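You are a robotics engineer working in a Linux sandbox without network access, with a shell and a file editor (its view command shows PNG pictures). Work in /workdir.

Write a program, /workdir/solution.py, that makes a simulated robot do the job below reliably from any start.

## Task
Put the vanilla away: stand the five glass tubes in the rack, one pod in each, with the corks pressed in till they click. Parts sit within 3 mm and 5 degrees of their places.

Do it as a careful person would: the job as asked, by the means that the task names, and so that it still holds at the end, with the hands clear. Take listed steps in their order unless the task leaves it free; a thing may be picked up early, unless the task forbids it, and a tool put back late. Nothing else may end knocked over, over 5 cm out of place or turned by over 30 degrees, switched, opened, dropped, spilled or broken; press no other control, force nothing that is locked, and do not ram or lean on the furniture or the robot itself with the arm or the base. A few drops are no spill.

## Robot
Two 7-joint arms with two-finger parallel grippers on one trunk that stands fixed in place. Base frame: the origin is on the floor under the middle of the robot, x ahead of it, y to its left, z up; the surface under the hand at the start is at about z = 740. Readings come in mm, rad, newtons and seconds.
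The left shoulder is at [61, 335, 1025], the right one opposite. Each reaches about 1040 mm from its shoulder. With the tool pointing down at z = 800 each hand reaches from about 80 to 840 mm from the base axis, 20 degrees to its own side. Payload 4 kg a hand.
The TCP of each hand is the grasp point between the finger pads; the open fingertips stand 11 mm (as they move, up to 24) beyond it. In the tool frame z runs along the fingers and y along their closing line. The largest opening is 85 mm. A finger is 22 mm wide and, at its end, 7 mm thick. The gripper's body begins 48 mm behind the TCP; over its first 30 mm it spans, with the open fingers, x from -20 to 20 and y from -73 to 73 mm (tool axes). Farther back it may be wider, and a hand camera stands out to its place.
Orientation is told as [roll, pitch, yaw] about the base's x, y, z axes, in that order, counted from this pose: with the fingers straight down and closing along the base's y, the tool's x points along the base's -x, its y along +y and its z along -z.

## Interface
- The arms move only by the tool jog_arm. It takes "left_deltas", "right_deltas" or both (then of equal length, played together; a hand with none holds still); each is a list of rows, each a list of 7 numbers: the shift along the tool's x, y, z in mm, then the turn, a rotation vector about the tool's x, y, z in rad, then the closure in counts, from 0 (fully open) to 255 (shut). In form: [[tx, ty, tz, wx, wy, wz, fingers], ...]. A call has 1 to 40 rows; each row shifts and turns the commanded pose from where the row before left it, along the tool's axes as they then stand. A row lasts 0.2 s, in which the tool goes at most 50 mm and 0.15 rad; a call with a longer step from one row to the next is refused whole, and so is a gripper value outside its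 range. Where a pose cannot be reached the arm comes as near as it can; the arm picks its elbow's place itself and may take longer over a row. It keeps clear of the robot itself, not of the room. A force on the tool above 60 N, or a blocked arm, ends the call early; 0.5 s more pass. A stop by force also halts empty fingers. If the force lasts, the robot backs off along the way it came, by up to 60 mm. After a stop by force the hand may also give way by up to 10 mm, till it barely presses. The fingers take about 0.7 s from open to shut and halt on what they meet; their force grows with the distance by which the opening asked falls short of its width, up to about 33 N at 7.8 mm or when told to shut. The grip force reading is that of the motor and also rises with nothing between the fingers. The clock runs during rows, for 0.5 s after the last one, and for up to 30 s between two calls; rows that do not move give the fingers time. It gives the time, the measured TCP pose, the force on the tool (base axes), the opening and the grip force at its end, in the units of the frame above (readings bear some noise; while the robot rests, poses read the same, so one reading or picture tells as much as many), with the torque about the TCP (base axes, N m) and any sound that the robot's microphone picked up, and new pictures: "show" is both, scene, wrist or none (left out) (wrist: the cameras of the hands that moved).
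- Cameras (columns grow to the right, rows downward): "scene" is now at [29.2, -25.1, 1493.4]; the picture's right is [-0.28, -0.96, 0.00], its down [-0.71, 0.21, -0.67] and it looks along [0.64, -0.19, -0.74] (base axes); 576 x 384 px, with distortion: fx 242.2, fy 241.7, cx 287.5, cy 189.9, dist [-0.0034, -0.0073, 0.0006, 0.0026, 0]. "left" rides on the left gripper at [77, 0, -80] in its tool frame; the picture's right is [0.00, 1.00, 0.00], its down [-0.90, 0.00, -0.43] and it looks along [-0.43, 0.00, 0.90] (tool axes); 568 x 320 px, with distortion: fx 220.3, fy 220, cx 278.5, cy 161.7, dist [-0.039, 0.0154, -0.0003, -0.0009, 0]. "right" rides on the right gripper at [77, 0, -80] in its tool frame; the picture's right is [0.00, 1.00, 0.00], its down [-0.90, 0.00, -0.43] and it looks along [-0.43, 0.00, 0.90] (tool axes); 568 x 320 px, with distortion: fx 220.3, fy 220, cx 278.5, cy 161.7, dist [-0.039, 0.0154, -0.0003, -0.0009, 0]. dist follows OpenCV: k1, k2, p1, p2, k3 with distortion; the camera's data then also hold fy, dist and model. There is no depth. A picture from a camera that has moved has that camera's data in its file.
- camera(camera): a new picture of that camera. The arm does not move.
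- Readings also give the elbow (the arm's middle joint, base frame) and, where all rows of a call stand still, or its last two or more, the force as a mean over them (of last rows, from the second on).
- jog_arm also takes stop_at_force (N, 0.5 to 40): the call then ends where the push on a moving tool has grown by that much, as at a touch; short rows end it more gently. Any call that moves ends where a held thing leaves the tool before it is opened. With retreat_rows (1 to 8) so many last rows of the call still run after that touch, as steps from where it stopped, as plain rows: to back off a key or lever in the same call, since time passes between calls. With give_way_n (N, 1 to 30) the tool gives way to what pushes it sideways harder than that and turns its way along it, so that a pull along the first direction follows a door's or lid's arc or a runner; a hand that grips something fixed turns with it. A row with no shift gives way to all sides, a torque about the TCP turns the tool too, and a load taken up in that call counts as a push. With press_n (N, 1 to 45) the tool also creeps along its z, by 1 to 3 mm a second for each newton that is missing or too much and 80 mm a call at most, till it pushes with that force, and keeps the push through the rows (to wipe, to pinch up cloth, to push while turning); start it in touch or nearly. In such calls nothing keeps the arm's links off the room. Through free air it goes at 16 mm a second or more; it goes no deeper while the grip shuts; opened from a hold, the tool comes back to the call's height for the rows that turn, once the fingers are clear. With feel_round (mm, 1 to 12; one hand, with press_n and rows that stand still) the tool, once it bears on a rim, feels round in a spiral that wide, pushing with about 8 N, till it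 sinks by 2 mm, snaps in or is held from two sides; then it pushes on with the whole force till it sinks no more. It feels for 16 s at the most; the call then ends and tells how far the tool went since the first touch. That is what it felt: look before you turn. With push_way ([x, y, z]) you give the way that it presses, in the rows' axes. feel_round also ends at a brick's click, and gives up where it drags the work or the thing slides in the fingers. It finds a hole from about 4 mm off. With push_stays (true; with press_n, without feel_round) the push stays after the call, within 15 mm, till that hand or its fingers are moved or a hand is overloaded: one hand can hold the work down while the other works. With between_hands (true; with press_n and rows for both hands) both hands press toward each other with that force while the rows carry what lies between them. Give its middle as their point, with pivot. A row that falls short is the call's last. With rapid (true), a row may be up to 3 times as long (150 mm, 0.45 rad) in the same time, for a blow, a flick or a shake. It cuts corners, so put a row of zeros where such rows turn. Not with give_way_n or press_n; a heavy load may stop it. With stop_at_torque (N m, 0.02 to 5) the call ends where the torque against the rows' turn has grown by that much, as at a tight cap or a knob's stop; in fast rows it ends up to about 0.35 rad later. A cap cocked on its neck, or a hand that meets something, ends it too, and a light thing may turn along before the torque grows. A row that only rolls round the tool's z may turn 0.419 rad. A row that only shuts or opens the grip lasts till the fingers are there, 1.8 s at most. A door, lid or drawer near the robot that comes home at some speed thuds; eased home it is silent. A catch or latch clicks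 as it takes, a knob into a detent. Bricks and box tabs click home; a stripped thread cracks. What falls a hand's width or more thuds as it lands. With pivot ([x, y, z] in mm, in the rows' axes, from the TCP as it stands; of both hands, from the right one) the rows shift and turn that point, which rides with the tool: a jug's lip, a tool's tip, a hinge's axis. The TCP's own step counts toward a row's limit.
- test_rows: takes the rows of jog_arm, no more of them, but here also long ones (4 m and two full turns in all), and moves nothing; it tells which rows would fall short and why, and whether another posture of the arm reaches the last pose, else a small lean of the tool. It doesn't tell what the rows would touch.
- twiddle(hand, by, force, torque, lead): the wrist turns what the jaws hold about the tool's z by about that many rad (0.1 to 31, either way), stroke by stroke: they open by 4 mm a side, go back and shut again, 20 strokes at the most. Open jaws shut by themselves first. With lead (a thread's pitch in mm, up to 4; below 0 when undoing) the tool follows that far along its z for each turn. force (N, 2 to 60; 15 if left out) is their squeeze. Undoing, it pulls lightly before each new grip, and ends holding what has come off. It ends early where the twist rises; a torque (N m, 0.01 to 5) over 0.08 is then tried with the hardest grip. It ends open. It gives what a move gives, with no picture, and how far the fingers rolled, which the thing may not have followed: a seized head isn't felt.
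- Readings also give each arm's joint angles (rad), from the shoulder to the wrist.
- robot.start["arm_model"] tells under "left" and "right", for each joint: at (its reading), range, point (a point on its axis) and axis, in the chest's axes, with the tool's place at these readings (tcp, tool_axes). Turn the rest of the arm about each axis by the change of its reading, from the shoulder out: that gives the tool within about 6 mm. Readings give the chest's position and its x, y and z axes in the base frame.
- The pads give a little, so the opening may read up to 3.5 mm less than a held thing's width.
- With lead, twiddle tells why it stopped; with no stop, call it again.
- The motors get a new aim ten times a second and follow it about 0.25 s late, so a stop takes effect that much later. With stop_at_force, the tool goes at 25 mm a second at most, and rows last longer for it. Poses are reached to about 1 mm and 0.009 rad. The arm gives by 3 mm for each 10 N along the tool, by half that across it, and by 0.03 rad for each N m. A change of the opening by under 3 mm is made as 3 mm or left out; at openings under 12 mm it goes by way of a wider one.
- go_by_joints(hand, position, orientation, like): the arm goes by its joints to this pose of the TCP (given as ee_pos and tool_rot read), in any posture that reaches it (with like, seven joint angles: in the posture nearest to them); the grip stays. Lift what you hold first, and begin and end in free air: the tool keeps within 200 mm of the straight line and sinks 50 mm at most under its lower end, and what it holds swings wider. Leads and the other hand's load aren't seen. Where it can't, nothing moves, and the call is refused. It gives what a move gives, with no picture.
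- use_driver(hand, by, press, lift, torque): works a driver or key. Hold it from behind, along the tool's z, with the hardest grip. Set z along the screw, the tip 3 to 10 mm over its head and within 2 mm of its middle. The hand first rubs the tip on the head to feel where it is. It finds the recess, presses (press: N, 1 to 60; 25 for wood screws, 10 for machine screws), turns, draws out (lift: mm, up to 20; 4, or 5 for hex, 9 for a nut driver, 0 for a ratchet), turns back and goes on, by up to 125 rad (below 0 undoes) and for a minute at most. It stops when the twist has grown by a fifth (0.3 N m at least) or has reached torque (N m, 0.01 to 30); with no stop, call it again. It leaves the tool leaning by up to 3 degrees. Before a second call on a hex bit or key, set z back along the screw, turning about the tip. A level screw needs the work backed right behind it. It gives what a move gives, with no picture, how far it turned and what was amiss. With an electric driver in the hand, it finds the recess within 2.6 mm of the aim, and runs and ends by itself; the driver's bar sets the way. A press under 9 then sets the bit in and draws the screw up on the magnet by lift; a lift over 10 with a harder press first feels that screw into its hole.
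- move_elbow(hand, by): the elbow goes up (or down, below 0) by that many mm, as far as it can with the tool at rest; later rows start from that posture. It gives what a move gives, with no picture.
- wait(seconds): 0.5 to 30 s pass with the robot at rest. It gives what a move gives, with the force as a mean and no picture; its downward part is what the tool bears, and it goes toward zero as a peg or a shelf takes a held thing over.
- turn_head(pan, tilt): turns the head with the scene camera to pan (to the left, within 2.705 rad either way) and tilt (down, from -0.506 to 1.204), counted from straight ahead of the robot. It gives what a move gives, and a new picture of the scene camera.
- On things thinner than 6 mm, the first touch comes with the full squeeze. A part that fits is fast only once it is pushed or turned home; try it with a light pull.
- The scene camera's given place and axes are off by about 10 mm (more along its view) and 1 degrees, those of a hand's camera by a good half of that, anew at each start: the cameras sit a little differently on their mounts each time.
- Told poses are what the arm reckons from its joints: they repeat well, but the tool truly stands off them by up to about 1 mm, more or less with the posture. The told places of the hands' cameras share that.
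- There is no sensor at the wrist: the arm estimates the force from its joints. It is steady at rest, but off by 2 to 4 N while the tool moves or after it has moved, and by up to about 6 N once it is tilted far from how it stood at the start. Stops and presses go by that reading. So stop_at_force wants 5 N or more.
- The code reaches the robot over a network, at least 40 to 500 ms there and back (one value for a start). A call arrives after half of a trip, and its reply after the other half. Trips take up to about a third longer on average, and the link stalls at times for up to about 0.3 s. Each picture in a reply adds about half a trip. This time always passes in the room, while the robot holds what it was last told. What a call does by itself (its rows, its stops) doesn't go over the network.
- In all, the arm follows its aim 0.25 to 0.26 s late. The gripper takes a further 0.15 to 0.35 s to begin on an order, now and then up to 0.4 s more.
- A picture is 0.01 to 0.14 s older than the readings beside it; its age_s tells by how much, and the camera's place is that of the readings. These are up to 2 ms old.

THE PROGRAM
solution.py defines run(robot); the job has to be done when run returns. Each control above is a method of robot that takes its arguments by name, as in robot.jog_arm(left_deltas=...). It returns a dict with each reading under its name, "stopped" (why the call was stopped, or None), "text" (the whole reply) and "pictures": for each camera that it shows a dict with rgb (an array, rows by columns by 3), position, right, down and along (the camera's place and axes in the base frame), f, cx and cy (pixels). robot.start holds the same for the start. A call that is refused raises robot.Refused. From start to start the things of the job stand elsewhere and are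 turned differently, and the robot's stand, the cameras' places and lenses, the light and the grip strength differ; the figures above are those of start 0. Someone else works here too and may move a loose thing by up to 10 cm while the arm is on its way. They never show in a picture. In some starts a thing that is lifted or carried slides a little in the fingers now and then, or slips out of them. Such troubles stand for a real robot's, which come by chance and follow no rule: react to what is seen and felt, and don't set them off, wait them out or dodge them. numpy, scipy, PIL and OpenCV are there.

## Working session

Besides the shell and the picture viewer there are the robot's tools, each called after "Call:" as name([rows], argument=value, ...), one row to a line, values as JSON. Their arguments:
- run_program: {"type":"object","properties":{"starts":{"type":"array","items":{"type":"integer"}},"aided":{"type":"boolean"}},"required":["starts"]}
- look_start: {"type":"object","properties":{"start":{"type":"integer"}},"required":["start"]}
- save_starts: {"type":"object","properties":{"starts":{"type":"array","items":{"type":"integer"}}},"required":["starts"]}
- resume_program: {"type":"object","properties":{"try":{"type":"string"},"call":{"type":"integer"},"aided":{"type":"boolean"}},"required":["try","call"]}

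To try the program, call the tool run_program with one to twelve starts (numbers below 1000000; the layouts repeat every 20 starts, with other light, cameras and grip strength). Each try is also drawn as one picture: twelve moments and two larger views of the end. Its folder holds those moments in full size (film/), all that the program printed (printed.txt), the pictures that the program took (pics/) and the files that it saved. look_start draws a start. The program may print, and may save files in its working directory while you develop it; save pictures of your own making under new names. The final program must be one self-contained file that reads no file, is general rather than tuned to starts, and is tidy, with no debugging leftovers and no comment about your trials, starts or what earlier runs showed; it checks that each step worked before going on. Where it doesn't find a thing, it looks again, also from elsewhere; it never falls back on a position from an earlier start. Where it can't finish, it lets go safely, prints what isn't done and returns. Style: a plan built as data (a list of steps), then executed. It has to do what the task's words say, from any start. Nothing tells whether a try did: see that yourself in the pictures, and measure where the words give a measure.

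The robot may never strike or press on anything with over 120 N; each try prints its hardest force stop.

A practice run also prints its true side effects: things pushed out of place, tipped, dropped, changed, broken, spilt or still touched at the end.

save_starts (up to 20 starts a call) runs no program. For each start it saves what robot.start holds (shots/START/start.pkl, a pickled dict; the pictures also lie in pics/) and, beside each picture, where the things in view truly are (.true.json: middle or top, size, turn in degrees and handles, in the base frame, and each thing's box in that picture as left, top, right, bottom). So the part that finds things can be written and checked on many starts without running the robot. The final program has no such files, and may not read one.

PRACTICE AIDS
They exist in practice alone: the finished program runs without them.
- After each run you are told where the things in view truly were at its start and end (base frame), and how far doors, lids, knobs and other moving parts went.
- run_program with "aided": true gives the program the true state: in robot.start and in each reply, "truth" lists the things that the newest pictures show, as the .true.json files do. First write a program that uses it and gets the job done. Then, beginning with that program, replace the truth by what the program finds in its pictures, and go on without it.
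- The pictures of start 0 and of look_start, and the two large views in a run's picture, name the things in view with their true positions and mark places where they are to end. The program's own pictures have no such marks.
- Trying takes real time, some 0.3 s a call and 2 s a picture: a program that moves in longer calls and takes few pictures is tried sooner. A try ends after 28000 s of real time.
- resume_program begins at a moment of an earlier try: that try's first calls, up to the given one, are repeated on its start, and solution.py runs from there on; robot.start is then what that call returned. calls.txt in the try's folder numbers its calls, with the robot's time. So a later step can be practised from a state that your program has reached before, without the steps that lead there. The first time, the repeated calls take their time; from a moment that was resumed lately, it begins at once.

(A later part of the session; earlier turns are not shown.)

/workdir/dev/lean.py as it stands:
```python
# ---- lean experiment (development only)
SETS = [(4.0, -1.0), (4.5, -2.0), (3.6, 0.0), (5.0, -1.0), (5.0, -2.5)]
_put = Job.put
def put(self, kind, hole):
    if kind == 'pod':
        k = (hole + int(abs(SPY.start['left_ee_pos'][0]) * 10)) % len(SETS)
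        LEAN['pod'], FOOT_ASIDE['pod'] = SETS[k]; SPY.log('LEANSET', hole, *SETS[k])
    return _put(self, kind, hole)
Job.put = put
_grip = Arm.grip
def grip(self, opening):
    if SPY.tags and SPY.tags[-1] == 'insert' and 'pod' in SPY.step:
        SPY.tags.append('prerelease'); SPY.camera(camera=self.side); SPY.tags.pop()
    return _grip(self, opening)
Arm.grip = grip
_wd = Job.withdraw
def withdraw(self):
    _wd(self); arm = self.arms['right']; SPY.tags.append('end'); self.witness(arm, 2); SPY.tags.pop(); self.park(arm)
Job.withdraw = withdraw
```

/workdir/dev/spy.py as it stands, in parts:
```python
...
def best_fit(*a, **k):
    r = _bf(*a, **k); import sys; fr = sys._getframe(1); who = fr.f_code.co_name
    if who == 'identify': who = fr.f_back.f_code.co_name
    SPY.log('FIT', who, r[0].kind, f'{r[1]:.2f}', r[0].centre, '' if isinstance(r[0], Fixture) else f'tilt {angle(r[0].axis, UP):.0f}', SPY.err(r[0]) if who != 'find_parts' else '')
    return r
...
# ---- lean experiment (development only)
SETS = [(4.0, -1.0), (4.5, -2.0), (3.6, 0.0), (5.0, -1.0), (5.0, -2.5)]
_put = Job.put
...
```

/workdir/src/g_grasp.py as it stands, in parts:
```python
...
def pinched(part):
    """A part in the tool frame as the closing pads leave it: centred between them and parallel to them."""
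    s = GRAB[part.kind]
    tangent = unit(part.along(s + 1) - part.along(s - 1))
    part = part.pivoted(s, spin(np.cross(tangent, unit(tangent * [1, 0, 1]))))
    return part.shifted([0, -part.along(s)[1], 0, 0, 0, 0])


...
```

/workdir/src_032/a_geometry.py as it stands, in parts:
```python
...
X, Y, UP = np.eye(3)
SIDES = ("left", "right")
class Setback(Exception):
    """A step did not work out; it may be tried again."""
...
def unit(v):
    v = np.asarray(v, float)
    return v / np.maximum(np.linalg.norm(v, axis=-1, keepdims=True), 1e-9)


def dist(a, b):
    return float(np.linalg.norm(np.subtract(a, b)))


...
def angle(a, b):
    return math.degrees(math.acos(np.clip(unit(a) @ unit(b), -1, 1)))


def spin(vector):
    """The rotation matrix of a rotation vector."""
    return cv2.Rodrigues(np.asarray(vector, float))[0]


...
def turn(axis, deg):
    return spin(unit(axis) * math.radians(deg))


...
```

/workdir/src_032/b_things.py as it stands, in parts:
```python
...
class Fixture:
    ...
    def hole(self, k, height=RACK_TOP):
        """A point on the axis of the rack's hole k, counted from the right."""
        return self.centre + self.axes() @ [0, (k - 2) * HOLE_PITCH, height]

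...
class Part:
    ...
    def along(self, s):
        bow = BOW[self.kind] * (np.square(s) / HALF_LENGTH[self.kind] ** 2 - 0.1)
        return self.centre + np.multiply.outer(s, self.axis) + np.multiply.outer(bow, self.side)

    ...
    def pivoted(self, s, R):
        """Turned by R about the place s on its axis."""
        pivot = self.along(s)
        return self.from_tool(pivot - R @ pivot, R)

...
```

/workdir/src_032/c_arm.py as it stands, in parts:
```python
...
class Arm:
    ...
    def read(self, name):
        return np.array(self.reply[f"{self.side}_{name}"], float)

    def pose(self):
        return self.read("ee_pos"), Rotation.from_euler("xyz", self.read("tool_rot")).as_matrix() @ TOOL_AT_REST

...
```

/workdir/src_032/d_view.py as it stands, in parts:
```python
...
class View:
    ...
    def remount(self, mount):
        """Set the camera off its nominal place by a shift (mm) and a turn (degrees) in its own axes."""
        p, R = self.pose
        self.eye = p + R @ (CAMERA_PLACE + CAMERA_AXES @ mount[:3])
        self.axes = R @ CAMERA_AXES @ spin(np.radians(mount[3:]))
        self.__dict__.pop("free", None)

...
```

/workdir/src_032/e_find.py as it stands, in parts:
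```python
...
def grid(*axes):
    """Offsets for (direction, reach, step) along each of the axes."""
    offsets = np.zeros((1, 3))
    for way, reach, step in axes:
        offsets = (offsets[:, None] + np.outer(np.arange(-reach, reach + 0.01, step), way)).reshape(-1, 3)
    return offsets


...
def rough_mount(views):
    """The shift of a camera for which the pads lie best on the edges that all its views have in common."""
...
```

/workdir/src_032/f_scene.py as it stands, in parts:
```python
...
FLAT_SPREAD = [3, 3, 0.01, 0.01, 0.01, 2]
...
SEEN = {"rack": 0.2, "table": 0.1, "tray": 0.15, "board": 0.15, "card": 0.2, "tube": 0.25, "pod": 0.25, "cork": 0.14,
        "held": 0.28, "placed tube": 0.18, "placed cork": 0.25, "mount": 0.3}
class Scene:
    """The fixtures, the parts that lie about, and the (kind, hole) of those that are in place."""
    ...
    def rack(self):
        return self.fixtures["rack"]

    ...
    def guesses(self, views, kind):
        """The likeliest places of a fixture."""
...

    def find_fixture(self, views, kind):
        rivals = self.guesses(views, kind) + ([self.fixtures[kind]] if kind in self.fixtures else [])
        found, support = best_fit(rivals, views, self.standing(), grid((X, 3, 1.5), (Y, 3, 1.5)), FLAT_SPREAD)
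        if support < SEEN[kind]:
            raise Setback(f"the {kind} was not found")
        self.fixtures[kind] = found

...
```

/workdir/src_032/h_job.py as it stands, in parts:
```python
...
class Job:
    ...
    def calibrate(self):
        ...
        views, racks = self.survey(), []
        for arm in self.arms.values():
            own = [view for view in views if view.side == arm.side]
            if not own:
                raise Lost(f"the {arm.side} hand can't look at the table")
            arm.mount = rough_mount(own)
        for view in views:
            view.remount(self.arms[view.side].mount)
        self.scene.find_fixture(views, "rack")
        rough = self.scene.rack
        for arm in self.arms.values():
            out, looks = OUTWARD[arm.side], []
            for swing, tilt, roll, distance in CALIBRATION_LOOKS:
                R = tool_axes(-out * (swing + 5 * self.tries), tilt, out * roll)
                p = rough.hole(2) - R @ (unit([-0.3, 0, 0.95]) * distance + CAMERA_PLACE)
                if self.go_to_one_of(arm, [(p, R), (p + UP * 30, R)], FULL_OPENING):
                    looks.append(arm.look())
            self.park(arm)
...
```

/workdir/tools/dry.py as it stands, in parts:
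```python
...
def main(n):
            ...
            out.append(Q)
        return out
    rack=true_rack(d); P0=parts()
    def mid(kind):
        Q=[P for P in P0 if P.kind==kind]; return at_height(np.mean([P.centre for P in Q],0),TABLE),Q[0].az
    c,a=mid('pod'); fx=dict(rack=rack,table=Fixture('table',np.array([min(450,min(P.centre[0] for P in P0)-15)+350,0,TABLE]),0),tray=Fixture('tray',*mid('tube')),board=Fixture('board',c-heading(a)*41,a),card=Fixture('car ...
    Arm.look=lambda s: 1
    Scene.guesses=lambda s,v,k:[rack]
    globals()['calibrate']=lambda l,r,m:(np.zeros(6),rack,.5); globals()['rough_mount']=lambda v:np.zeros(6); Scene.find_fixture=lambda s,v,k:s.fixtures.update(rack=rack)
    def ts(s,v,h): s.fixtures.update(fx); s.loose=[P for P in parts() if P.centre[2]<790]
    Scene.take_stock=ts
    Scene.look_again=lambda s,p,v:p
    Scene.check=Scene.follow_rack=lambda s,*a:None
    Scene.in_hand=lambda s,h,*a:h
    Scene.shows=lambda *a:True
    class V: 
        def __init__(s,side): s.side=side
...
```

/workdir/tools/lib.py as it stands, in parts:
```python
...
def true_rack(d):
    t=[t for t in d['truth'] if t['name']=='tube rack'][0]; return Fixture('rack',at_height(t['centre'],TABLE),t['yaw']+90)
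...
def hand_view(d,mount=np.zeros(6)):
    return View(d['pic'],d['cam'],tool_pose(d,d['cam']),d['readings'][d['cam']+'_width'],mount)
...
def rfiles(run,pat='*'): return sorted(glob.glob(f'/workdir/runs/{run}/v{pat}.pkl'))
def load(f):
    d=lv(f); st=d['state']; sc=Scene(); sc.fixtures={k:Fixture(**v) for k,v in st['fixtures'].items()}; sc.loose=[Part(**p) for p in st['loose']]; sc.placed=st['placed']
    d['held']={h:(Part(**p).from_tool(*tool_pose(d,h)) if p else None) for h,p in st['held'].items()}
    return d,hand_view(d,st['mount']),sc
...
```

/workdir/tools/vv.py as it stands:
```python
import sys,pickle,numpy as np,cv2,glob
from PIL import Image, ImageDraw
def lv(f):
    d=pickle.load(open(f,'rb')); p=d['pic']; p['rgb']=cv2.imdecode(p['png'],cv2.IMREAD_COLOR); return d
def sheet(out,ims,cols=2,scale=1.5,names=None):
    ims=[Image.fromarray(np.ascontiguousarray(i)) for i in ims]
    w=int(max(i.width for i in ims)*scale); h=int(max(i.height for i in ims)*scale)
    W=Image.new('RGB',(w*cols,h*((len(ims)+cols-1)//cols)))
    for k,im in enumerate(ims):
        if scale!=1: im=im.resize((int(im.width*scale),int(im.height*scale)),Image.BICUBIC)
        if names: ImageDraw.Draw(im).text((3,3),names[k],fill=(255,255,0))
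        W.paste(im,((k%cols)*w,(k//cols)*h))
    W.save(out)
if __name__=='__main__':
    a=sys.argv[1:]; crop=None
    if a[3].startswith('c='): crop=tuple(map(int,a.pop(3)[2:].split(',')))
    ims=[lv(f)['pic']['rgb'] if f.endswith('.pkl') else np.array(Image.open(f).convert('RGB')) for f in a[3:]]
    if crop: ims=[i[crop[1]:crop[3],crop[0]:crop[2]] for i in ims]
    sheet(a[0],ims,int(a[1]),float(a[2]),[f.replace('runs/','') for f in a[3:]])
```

```bash
cd /workdir && cat > /tmp/inhand.py <<'EOF'
exec(open('/workdir/tools/lib.py').read())
import re
rows=[]
for run in sys.argv[1:]:
    fs=rfiles(run)
    for i,f in enumerate(fs):
        if 'lineup' not in f: continue
        d,v,sc=load(f); side=d['cam']
        if 'pod' not in d['state']['step'] or 'witness' not in fs[i-1]: continue
        d2,v2,_=load(fs[i-1]); part=d['held'][side]; R=v.pose[1]
        rivals=[part.pivoted(25.5,turn(R[:,1],a)) for a in (-8,-4,0,4,8)]
        found,sup=best_fit(rivals,[v2,v],[sc.rack],grid((R[:,0],9,1),(R[:,2],7,1)),[3,0.5,3,0.3,3,2],np.kron(np.eye(2),R.T))
        b=-unit(part.side*[1,1,0]); l=np.cross(UP,b); B=np.array([b,l,UP])
        T=[t for t in d['truth'] if 'pod' in t['name'] and t['centre'][2]>900]
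        tc=B@(np.array(T[0]['centre'])-part.centre) if T else np.full(3,np.nan)
        # rest after the drop
        rest=''
        for g in fs[i+1:i+4]:
            if 'witness' in g:
                e=lv(g); hole=int(d['state']['step'][-1])-1; c=sc.rack.hole(hole,89)
                P=[t for t in e['truth'] if 'pod' in t['name'] and dist(t['centre'],c)<12]
                if P: rest=f"{(B@(np.array(P[0]['centre'])-c))[:2].round(1)} t{P[0]['tilt']}"; break
        r=np.r_[B@(found.foot-part.foot),(B@(found.centre-part.centre))[:2],tc]; rows.append(r)
        print(run,side,f'sup {sup:.2f} foot',r[:3].round(1),'centre',r[3:5].round(1),'true centre',r[5:].round(1),'tilt',T[0]['tilt'] if T else None,f'prior {angle(part.axis,UP):.1f} fit {angle(found.axis,UP):.1f} l.z {l@R[:,2]:.0f} rest',rest)
rows=np.array(rows); print(np.nanmean(rows,0).round(2),np.nanstd(rows,0).round(2))
EOF
python /tmp/inhand.py 033_start46 033_start48 033_start50 033_start52; python /tmp/inhand.py 022_start80 022_start81 022_start84 022_start90 022_start92 022_start94 022_start97 022_start98
```

```text
033_start46 right sup 0.52 foot [ 2.7  0.9 -1.1] centre [1.4 1.6] true centre [0.6 0.6 0.5] tilt 5 prior 4.1 fit 5.2 l.z 1 rest [ 5.4 -0.3] t4
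033_start46 right sup 0.43 foot [ 2.3  0.6 -7. ] centre [1.6 1.3] true centre [0.4 0.4 0.7] tilt 6 prior 4.8 fit 5.5 l.z 1 rest [ 4.8 -0.6] t4
033_start46 right sup 0.46 foot [ 2.4  0.8 -3.7] centre [1.5 1.5] true centre [1.  0.2 0. ] tilt 6 prior 5.0 fit 5.9 l.z 1 rest [ 3.7 -2. ] t5
033_start46 right sup 0.44 foot [ 2.1  0.1 -6.4] centre [1.4 1.1] true centre [0.5 0.2 0.5] tilt 5 prior 3.7 fit 4.4 l.z 1 rest [ 3.9 -1.5] t4
033_start46 right sup 0.42 foot [ 2.2  0.5 -6.6] centre [1.4 0.7] true centre [1.1 0.3 0.6] tilt 5 prior 4.4 fit 5.0 l.z 1 rest [ 2.5 -3.2] t5
033_start48 right sup 0.44 foot [ 0.5  0.7 -1.3] centre [0.5 1. ] true centre [ 0.9  1.2 -0.3] tilt 6 prior 5.0 fit 5.0 l.z 1 rest [ 4.  -1.1] t4
033_start48 right sup 0.43 foot [ 0.6  1.8 -1.5] centre [0.6 1.8] true centre [0.4 1.4 0.1] tilt 6 prior 4.9 fit 4.9 l.z 1 rest [ 3.4 -1.7] t5
033_start48 right sup 0.42 foot [ 0.5  1.3 -1.2] centre [0.5 0.8] true centre [0.8 0.8 0.2] tilt 4 prior 3.4 fit 3.4 l.z 1 rest [ 3.1 -2.6] t5
033_start48 right sup 0.40 foot [ 0.4  0.5 -1. ] centre [0.5 0.5] true centre [0.6 0.4 0.8] tilt 6 prior 4.6 fit 4.6 l.z 1 rest [ 4.  -1.8] t3
033_start48 right sup 0.40 foot [ 2.3 -0.  -8.3] centre [1.5 0.2] true centre [ 1.3  0.2 -0.2] tilt 5 prior 3.8 fit 4.5 l.z 1 rest [ 3.1 -3.1] t4
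033_start50 right sup 0.51 foot [ 2.5  0.  -0.7] centre [1.3 0.3] true centre [ 0.6 -0.7  0.1] tilt 5 prior 4.5 fit 5.5 l.z 1 rest [ 5.6 -0.2] t3
033_start50 right sup 0.48 foot [ 2.6 -1.1 -0.5] centre [1.1 0.1] true centre [ 0.8 -0.   0.2] tilt 5 prior 4.1 fit 5.5 l.z 1 rest [4.5 1.9] t2
033_start50 right sup 0.46 foot [ 2.2 -0.3 -5.3] centre [1.4 0.5] true centre [ 0.1 -0.2 -0.1] tilt 6 prior 5.0 fit 5.6 l.z 1 rest [ 4.3 -1.9] t3
033_start50 right sup 0.53 foot [ 2.5 -0.6 -0.3] centre [ 1.2 -0.2] true centre [ 0.9 -0.3  0.5] tilt 6 prior 4.8 fit 6.0 l.z 1 rest [ 2.4 -3.3] t4
033_start50 right sup 0.54 foot [ 2.6 -0.1 -0.5] centre [1.2 0.4] true centre [ 0.3 -0.5 -0.5] tilt 5 prior 3.8 fit 5.0 l.z 1 rest [5.8 1.5] t3
033_start52 right sup 0.43 foot [ 2.8  1.9 -7.7] centre [1.8 0.9] true centre [ 1.5  0.8 -2.3] tilt 6 prior 5.1 fit 5.9 l.z 1 rest 
033_start52 right sup 0.51 foot [ 0.1 -0.5  4.7] centre [-0.1  0.9] true centre [-0.6 -0.3  5.9] tilt 5 prior 4.9 fit 5.2 l.z 1 rest [ 2.3 -3. ] t5
033_start52 right sup 0.40 foot [ 2.8 -0.4 -4.3] centre [1.5 4.8] true centre [ 1.4  0.8 -1.4] tilt 6 prior 5.0 fit 7.3 l.z 1 rest [ 1.8 -3. ] t5
033_start52 right sup 0.40 foot [ 2.5 -0.3 -3.3] centre [1.4 4.9] true centre [1.  1.1 0.2] tilt 4 prior 3.6 fit 6.4 l.z 1 rest [ 0.6 -4.2] t5
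033_start52 right sup 0.38 foot [ 2.2  0.4 -9.7] centre [1.5 0.3] true centre [ 1.3 -0.  -1.8] tilt 5 prior 4.3 fit 4.9 l.z 1 rest [ 2.1 -0.5] t3
033_start52 right sup 0.34 foot [-0.2  1.8 -1. ] centre [0.2 1.4] true centre [ 1.   0.9 -0.6] tilt 5 prior 4.1 fit 3.8 l.z 1 rest [ 3.1 -2. ] t3
[ 1.83  0.38 -3.17  1.11  1.18  0.75  0.35  0.14] [0.99 0.81 3.43 0.51 1.3  0.48 0.56 1.51]
022_start80 right sup 0.44 foot [ 0.9  1.3 -1.4] centre [0.7 1.6] true centre [ 1.4  1.5 -0.9] tilt 1 prior 0.0 fit 0.3 l.z 1 rest [ 3.2 -0.7] t2
022_start80 right sup 0.49 foot [ 0.6 -0.1  0. ] centre [ 0.5 -0. ] true centre [ 0.6 -0.4 -0.1] tilt 1 prior 0.1 fit 0.2 l.z 1 rest [4.8 0.4] t1
022_start80 right sup 0.50 foot [ 1.2 -0.  -9.4] centre [ 0.8 -0.2] true centre [ 0.6 -1.3  0.5] tilt 1 prior 0.1 fit 0.3 l.z 1 rest [ 4.7 -1.3] t2
022_start80 right sup 0.48 foot [ 1.4  1.  -1.4] centre [1.  2.1] true centre [ 0.6  1.7 -0.6] tilt 1 prior 0.2 fit 0.9 l.z 1 rest [ 3.8 -2.6] t4
022_start80 right sup 0.52 foot [ 1.5  1.  -3.8] centre [1.1 2.2] true centre [ 1.1  2.  -2.2] tilt 1 prior 0.1 fit 1.3 l.z 1 rest [ 3.1 -2.3] t4
022_start81 right sup 0.45 foot [-1.4 -1.3 -0.1] centre [-0.4 -1.6] true centre [-0.9 -2.   2.9] tilt 1 prior 0.1 fit 1.0 l.z 1 rest [ 4.6 -0.3] t1
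022_start81 right sup 0.43 foot [-1.4 -0.7 -0.6] centre [-0.4 -0.5] true centre [-0.8 -0.9  3. ] tilt 0 prior 0.3 fit 1.1 l.z 1 rest [3.9 0.1] t0
022_start81 right sup 0.47 foot [-1.4 -0.  -3.6] centre [-0.3  0. ] true centre [-1.2 -0.2 -0.9] tilt 1 prior 0.2 fit 0.8 l.z 1 rest [ 4.9 -1.2] t3
022_start81 right sup 0.47 foot [-1.3 -0.  -0.4] centre [-0.4 -0.7] true centre [-1.7 -0.7  2. ] tilt 1 prior 0.0 fit 1.0 l.z 1 rest [ 2.1 -2.6] t4
022_start81 right sup 0.47 foot [-1.4 -0.3 -0.8] centre [-0.3 -0.1] true centre [-2.  -0.2  2.1] tilt 1 prior 0.2 fit 0.7 l.z 1 rest [4.9 0.4] t3
022_start84 right sup 0.46 foot [ 2.   0.3 -4.6] centre [1.  0.5] true centre [ 0.6 -0.1  0.2] tilt 1 prior 0.1 fit 0.8 l.z 1 rest [5.5 0. ] t2
022_start84 right sup 0.56 foot [ 2.5 -0.2 -1.4] centre [1.3 0.6] true centre [ 0.9 -0.4 -0.2] tilt 1 prior 0.2 fit 1.3 l.z 1 rest [ 1.6 -1.9] t5
022_start84 right sup 0.54 foot [ 2.5 -0.8 -0.9] centre [ 1.3 -0. ] true centre [ 1.1 -0.9  0.3] tilt 1 prior 0.1 fit 1.3 l.z 1 rest [ 2.7 -0.5] t6
022_start84 right sup 0.53 foot [ 2.5 -0.1 -1.1] centre [1.3 0.6] true centre [ 0.6 -0.2  0.5] tilt 1 prior 0.3 fit 1.0 l.z 1 rest [4.8 0.2] t2
022_start84 right sup 0.45 foot [ 1.9 -0.2 -5.4] centre [1.1 0.7] true centre [ 0.8 -0.1 -0.5] tilt 1 prior 0.3 fit 1.2 l.z 1 rest [ 2.5 -3. ] t2
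022_start90 right sup 0.48 foot [ 2.2 -0.5 -1. ] centre [1.2 0.3] true centre [ 1.2  0.  -0.2] tilt 1 prior 0.2 fit 1.0 l.z 1 rest [ 4.  -3.2] t3
022_start90 right sup 0.42 foot [ 1.1 -1.4 -1.7] centre [0.7 0.7] true centre [ 0.9 -0.3 -0.2] tilt 1 prior 0.1 fit 1.7 l.z 1 rest [0.2 2.1] t5
022_start90 right sup 0.48 foot [ 1.6 -0.9 -1.9] centre [1.  1.2] true centre [ 0.9 -0.4  0.1] tilt 1 prior 0.1 fit 2.0 l.z 1 rest [ 3.  -0.5] t5
022_start90 right sup 0.51 foot [ 2.3 -0.7 -0.9] centre [ 1.2 -0.2] true centre [ 0.3 -1.   0.4] tilt 1 prior 0.1 fit 1.1 l.z 1 rest [ 4.1 -2.4] t1
022_start90 right sup 0.53 foot [ 2.1 -0.2 -1.1] centre [1.2 0.6] true centre [ 1.3 -0.3  0.7] tilt 1 prior 0.1 fit 0.9 l.z 1 rest [ 3.7 -2.9] t4
022_start92 right sup 0.45 foot [-0.7  0.2 -2.2] centre [-0.   0.7] true centre [ 0.6 -0.  -0.8] tilt 1 prior 0.1 fit 0.7 l.z 1 rest [ 3.8 -0.9] t2
022_start92 right sup 0.42 foot [ 1.5  0.2 -9. ] centre [0.8 0.5] true centre [ 0.5 -0.4  0.1] tilt 1 prior 0.1 fit 0.6 l.z 1 rest [ 2.9 -1.4] t4
022_start92 right sup 0.46 foot [-0.6 -2.3 -1.5] centre [-0.1 -0.2] true centre [ 0.7 -0.4 -0.9] tilt 1 prior 0.3 fit 1.6 l.z 1 rest [4.2 0.2] t5
022_start92 right sup 0.45 foot [-0.4  1.3  0.8] centre [-0.1  1.1] true centre [ 0.4  0.6 -0. ] tilt 1 prior 0.2 fit 0.4 l.z 1 rest [ 4.  -2.4] t4
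022_start92 right sup 0.44 foot [-0.5  2.4 -1.8] centre [-0.   2.4] true centre [0.1 1.7 0.4] tilt 1 prior 0.2 fit 0.5 l.z 1 rest [2.8 1.6] t5
022_start94 right sup 0.39 foot [ 0.5  0.9 -1.3] centre [0.5 1.2] true centre [ 0.1 -0.5  1.1] tilt 1 prior 0.2 fit 0.1 l.z 1 rest [ 4.8 -0.5] t4
022_start94 right sup 0.41 foot [ 0.5  1.5 -1.3] centre [0.5 1.7] true centre [-0.1  0.3  1. ] tilt 1 prior 0.2 fit 0.3 l.z 1 rest [ 3.1 -1.4] t5
022_start94 right sup 0.41 foot [ 0.8  1.5 -1.8] centre [0.6 1.9] true centre [-0.4  0.2  0.4] tilt 1 prior 0.1 fit 0.5 l.z 1 rest [ 3.6 -2.8] t5
022_start94 right sup 0.39 foot [ 0.8  1.3 -2. ] centre [0.6 1.8] true centre [ 0.1 -0.3  0.1] tilt 1 prior 0.2 fit 0.5 l.z 1 rest [ 4.  -1.1] t2
022_start94 right sup 0.38 foot [ 0.1  1.2 -1.3] centre [0.3 1.2] true centre [-0.1 -0.3 -0. ] tilt 1 prior 0.4 fit 0.2 l.z 1 rest [ 2.1 -1.3] t6
022_start97 right sup 0.41 foot [ 0.1  1.5 -1.5] centre [0.2 2.2] true centre [ 2.7  0.6 -0.7] tilt 1 prior 0.1 fit 0.5 l.z 1 rest [ 1.6 -4.5] t4
022_start97 right sup 0.50 foot [ 2.1 -0.4 -5.8] centre [1.2 0.7] true centre [ 2.  -0.3 -2.3] tilt 1 prior 0.3 fit 1.0 l.z 1 rest [1.  0.6] t7
022_start97 right sup 0.40 foot [-0.1  0.3 -1.9] centre [0.1 1. ] true centre [ 1.4 -0.5 -0.8] tilt 1 prior 0.1 fit 0.6 l.z 1 rest [ 3.  -2.9] t3
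022_start97 right sup 0.42 foot [ 0.2  0.1 -1.1] centre [0.2 0.5] true centre [ 1.6 -0.4 -1.3] tilt 1 prior 0.2 fit 0.5 l.z 1 rest [ 0.5 -0.9] t7
022_start97 right sup 0.38 foot [ 0.   2.2 -1.7] centre [0.1 2.7] true centre [ 2.2  0.6 -1.1] tilt 1 prior 0.2 fit 0.6 l.z 1 rest [ 0.9 -0.5] t6
022_start98 right sup 0.50 foot [ 2.2  0.1 -1.2] centre [1.2 0.2] true centre [ 1.1 -0.   0.2] tilt 1 prior 0.1 fit 0.8 l.z 1 rest [ 4.  -2.2] t5
022_start98 right sup 0.49 foot [ 2.3 -0.  -1.3] centre [1.3 0.1] true centre [ 0.4 -0.   0.7] tilt 1 prior 0.3 fit 1.1 l.z 1 rest [ 4.5 -0.3] t2
022_start98 right sup 0.46 foot [ 2.2  0.4 -2.7] centre [1.2 2.1] true centre [ 0.9  0.1 -0.2] tilt 1 prior 0.1 fit 1.7 l.z 1 rest [ 3.5 -2.6] t5
022_start98 right sup 0.44 foot [ 2.3 -0.7 -2.4] centre [1.2 1.5] true centre [ 0.8 -0.4  0.9] tilt 1 prior 0.1 fit 2.2 l.z 1 rest [ 4.8 -0.1] t1
022_start98 right sup 0.43 foot [-1.8  1.  -1. ] centre [-0.6  0.9] true centre [ 1.  -0.3  1.2] tilt 1 prior 0.2 fit 0.9 l.z 1 rest [ 3.8 -0.9] t5
[ 0.77  0.21 -2.1   0.58  0.8   0.56 -0.09  0.11] [1.32 0.98 2.09 0.59 0.93 0.95 0.77 1.12]
```

```bash
cd /workdir && for f in runs/0{11,15,22,25,26,27,33}_start*/log.txt; do grep -m1 "FIT find_fixture rack" $f | awk -v f=$f '{print $4, f}'; done | sort | head -14
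cat > /tmp/rough.py <<'EOF'
exec(open('/workdir/tools/lib.py').read())
for run in sys.argv[1:]:
    fs=rfiles(run,'*survey*'); fs=fs[:12]
    D=[lv(f) for f in fs]; V=[hand_view(d) for d in D]
    for s in SIDES:
        own=[v for v in V if v.side==s]; m=rough_mount(own)
        for v in own: v.remount(m)
    sc=Scene(); T=next(true_rack(d) for d in D if any(t['name']=='tube rack' for t in d['truth']))
    out=[]
    for g in sc.guesses(V,'rack'):
        f,s=best_fit([g],V,[],grid((X,3,1.5),(Y,3,1.5)),FLAT_SPREAD); out.append(f'{s:.2f}@{dist(f.centre,T.centre):.0f}')
    print(run,out,flush=True)
EOF
(python /tmp/rough.py 033_start50 033_start46 033_start48 033_start52 & python /tmp/rough.py 022_start80 022_start81 022_start83 022_start84 022_start87 022_start90 & python /tmp/rough.py 022_start92 022_start94 022_start95 022_start97 022_start98 022_start99; wait)
```

```text
0.20 runs/033_start50/log.txt
0.23 runs/025_start13/log.txt
0.23 runs/026_start13/log.txt
0.25 runs/022_start84/log.txt
0.25 runs/022_start98/log.txt
0.26 runs/015_start61/log.txt
0.26 runs/015_start67/log.txt
0.27 runs/015_start64/log.txt
0.28 runs/015_start74/log.txt
0.28 runs/027_start19/log.txt
0.29 runs/025_start6/log.txt
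0.29 runs/026_start2/log.txt
0.29 runs/026_start4/log.txt
0.29 runs/026_start6/log.txt
033_start50 ['0.20@2', '0.14@48', '0.14@48']
022_start92 ['0.30@2', '0.22@48', '0.19@50']
022_start80 ['0.41@1', '0.28@48', '0.27@48']
033_start46 ['0.31@2', '0.21@49', '0.19@47']
022_start94 ['0.30@2', '0.21@46', '0.21@50']
022_start81 ['0.38@2', '0.25@48', '0.26@48']
033_start48 ['0.33@2', '0.19@47', '0.23@50']
022_start83 ['0.36@1', '0.25@49', '0.20@47']
022_start95 ['0.35@2', '0.23@46', '0.24@49']
033_start52 ['0.32@1', '0.21@50', '0.24@46']
022_start97 ['0.33@1', '0.23@48', '0.21@48']
022_start84 ['0.25@4', '0.19@51', '0.18@44']
022_start87 ['0.33@1', '0.24@51', '0.24@46']
022_start98 ['0.25@1', '0.16@50', '0.16@45']
022_start90 ['0.32@3', '0.20@50', '0.25@46']
022_start99 ['0.35@2', '0.25@50', '0.22@46']
```

```bash
cd /workdir && python - <<'EOF'
def sub(f,a,b):
    s=open(f).read(); assert s.count(a)==1,(f,a,s.count(a)); open(f,'w').write(s.replace(a,b))
sub('src/f_scene.py','''    def find_fixture(self, views, kind):''','''    def find_fixture(self, views, kind, strictness=1.0):''')
sub('src/f_scene.py','''        if support < SEEN[kind]:
            raise Setback(f"the {kind} was not found")''','''        if support < strictness * SEEN[kind]:
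            raise Setback(f"the {kind} was not found")''')
sub('src/h_job.py','''        self.scene.find_fixture(views, "rack")
''','''        self.scene.find_fixture(views, "rack", 0.6)  # the views agree only roughly before the calibration
''')
sub('src/g_grasp.py','''    tangent = unit(part.along(s + 1) - part.along(s - 1))
    part = part.pivoted(s, spin(np.cross(tangent, unit(tangent * [1, 0, 1]))))''','''    chord = unit(part.along(s) - part.along(0))
    part = part.pivoted(s, spin(np.cross(chord, unit(chord * [1, 0, 1]))))''')
sub('dev/lean.py','SETS = [(4.0, -1.0), (4.5, -2.0), (3.6, 0.0), (5.0, -1.0), (5.0, -2.5)]','SETS = [(0.0, 3.0), (1.0, 2.5), (0.0, 1.5), (2.0, 1.5), (-1.5, 3.0)]')
EOF
sed -i 's/Scene.find_fixture=lambda s,v,k:/Scene.find_fixture=lambda s,v,k,*a:/' tools/dry.py
cat dev/spy_plain.py dev/lean.py > dev/spy.py && ./build.sh dev
```

```text
1701 /workdir/solution.py
```

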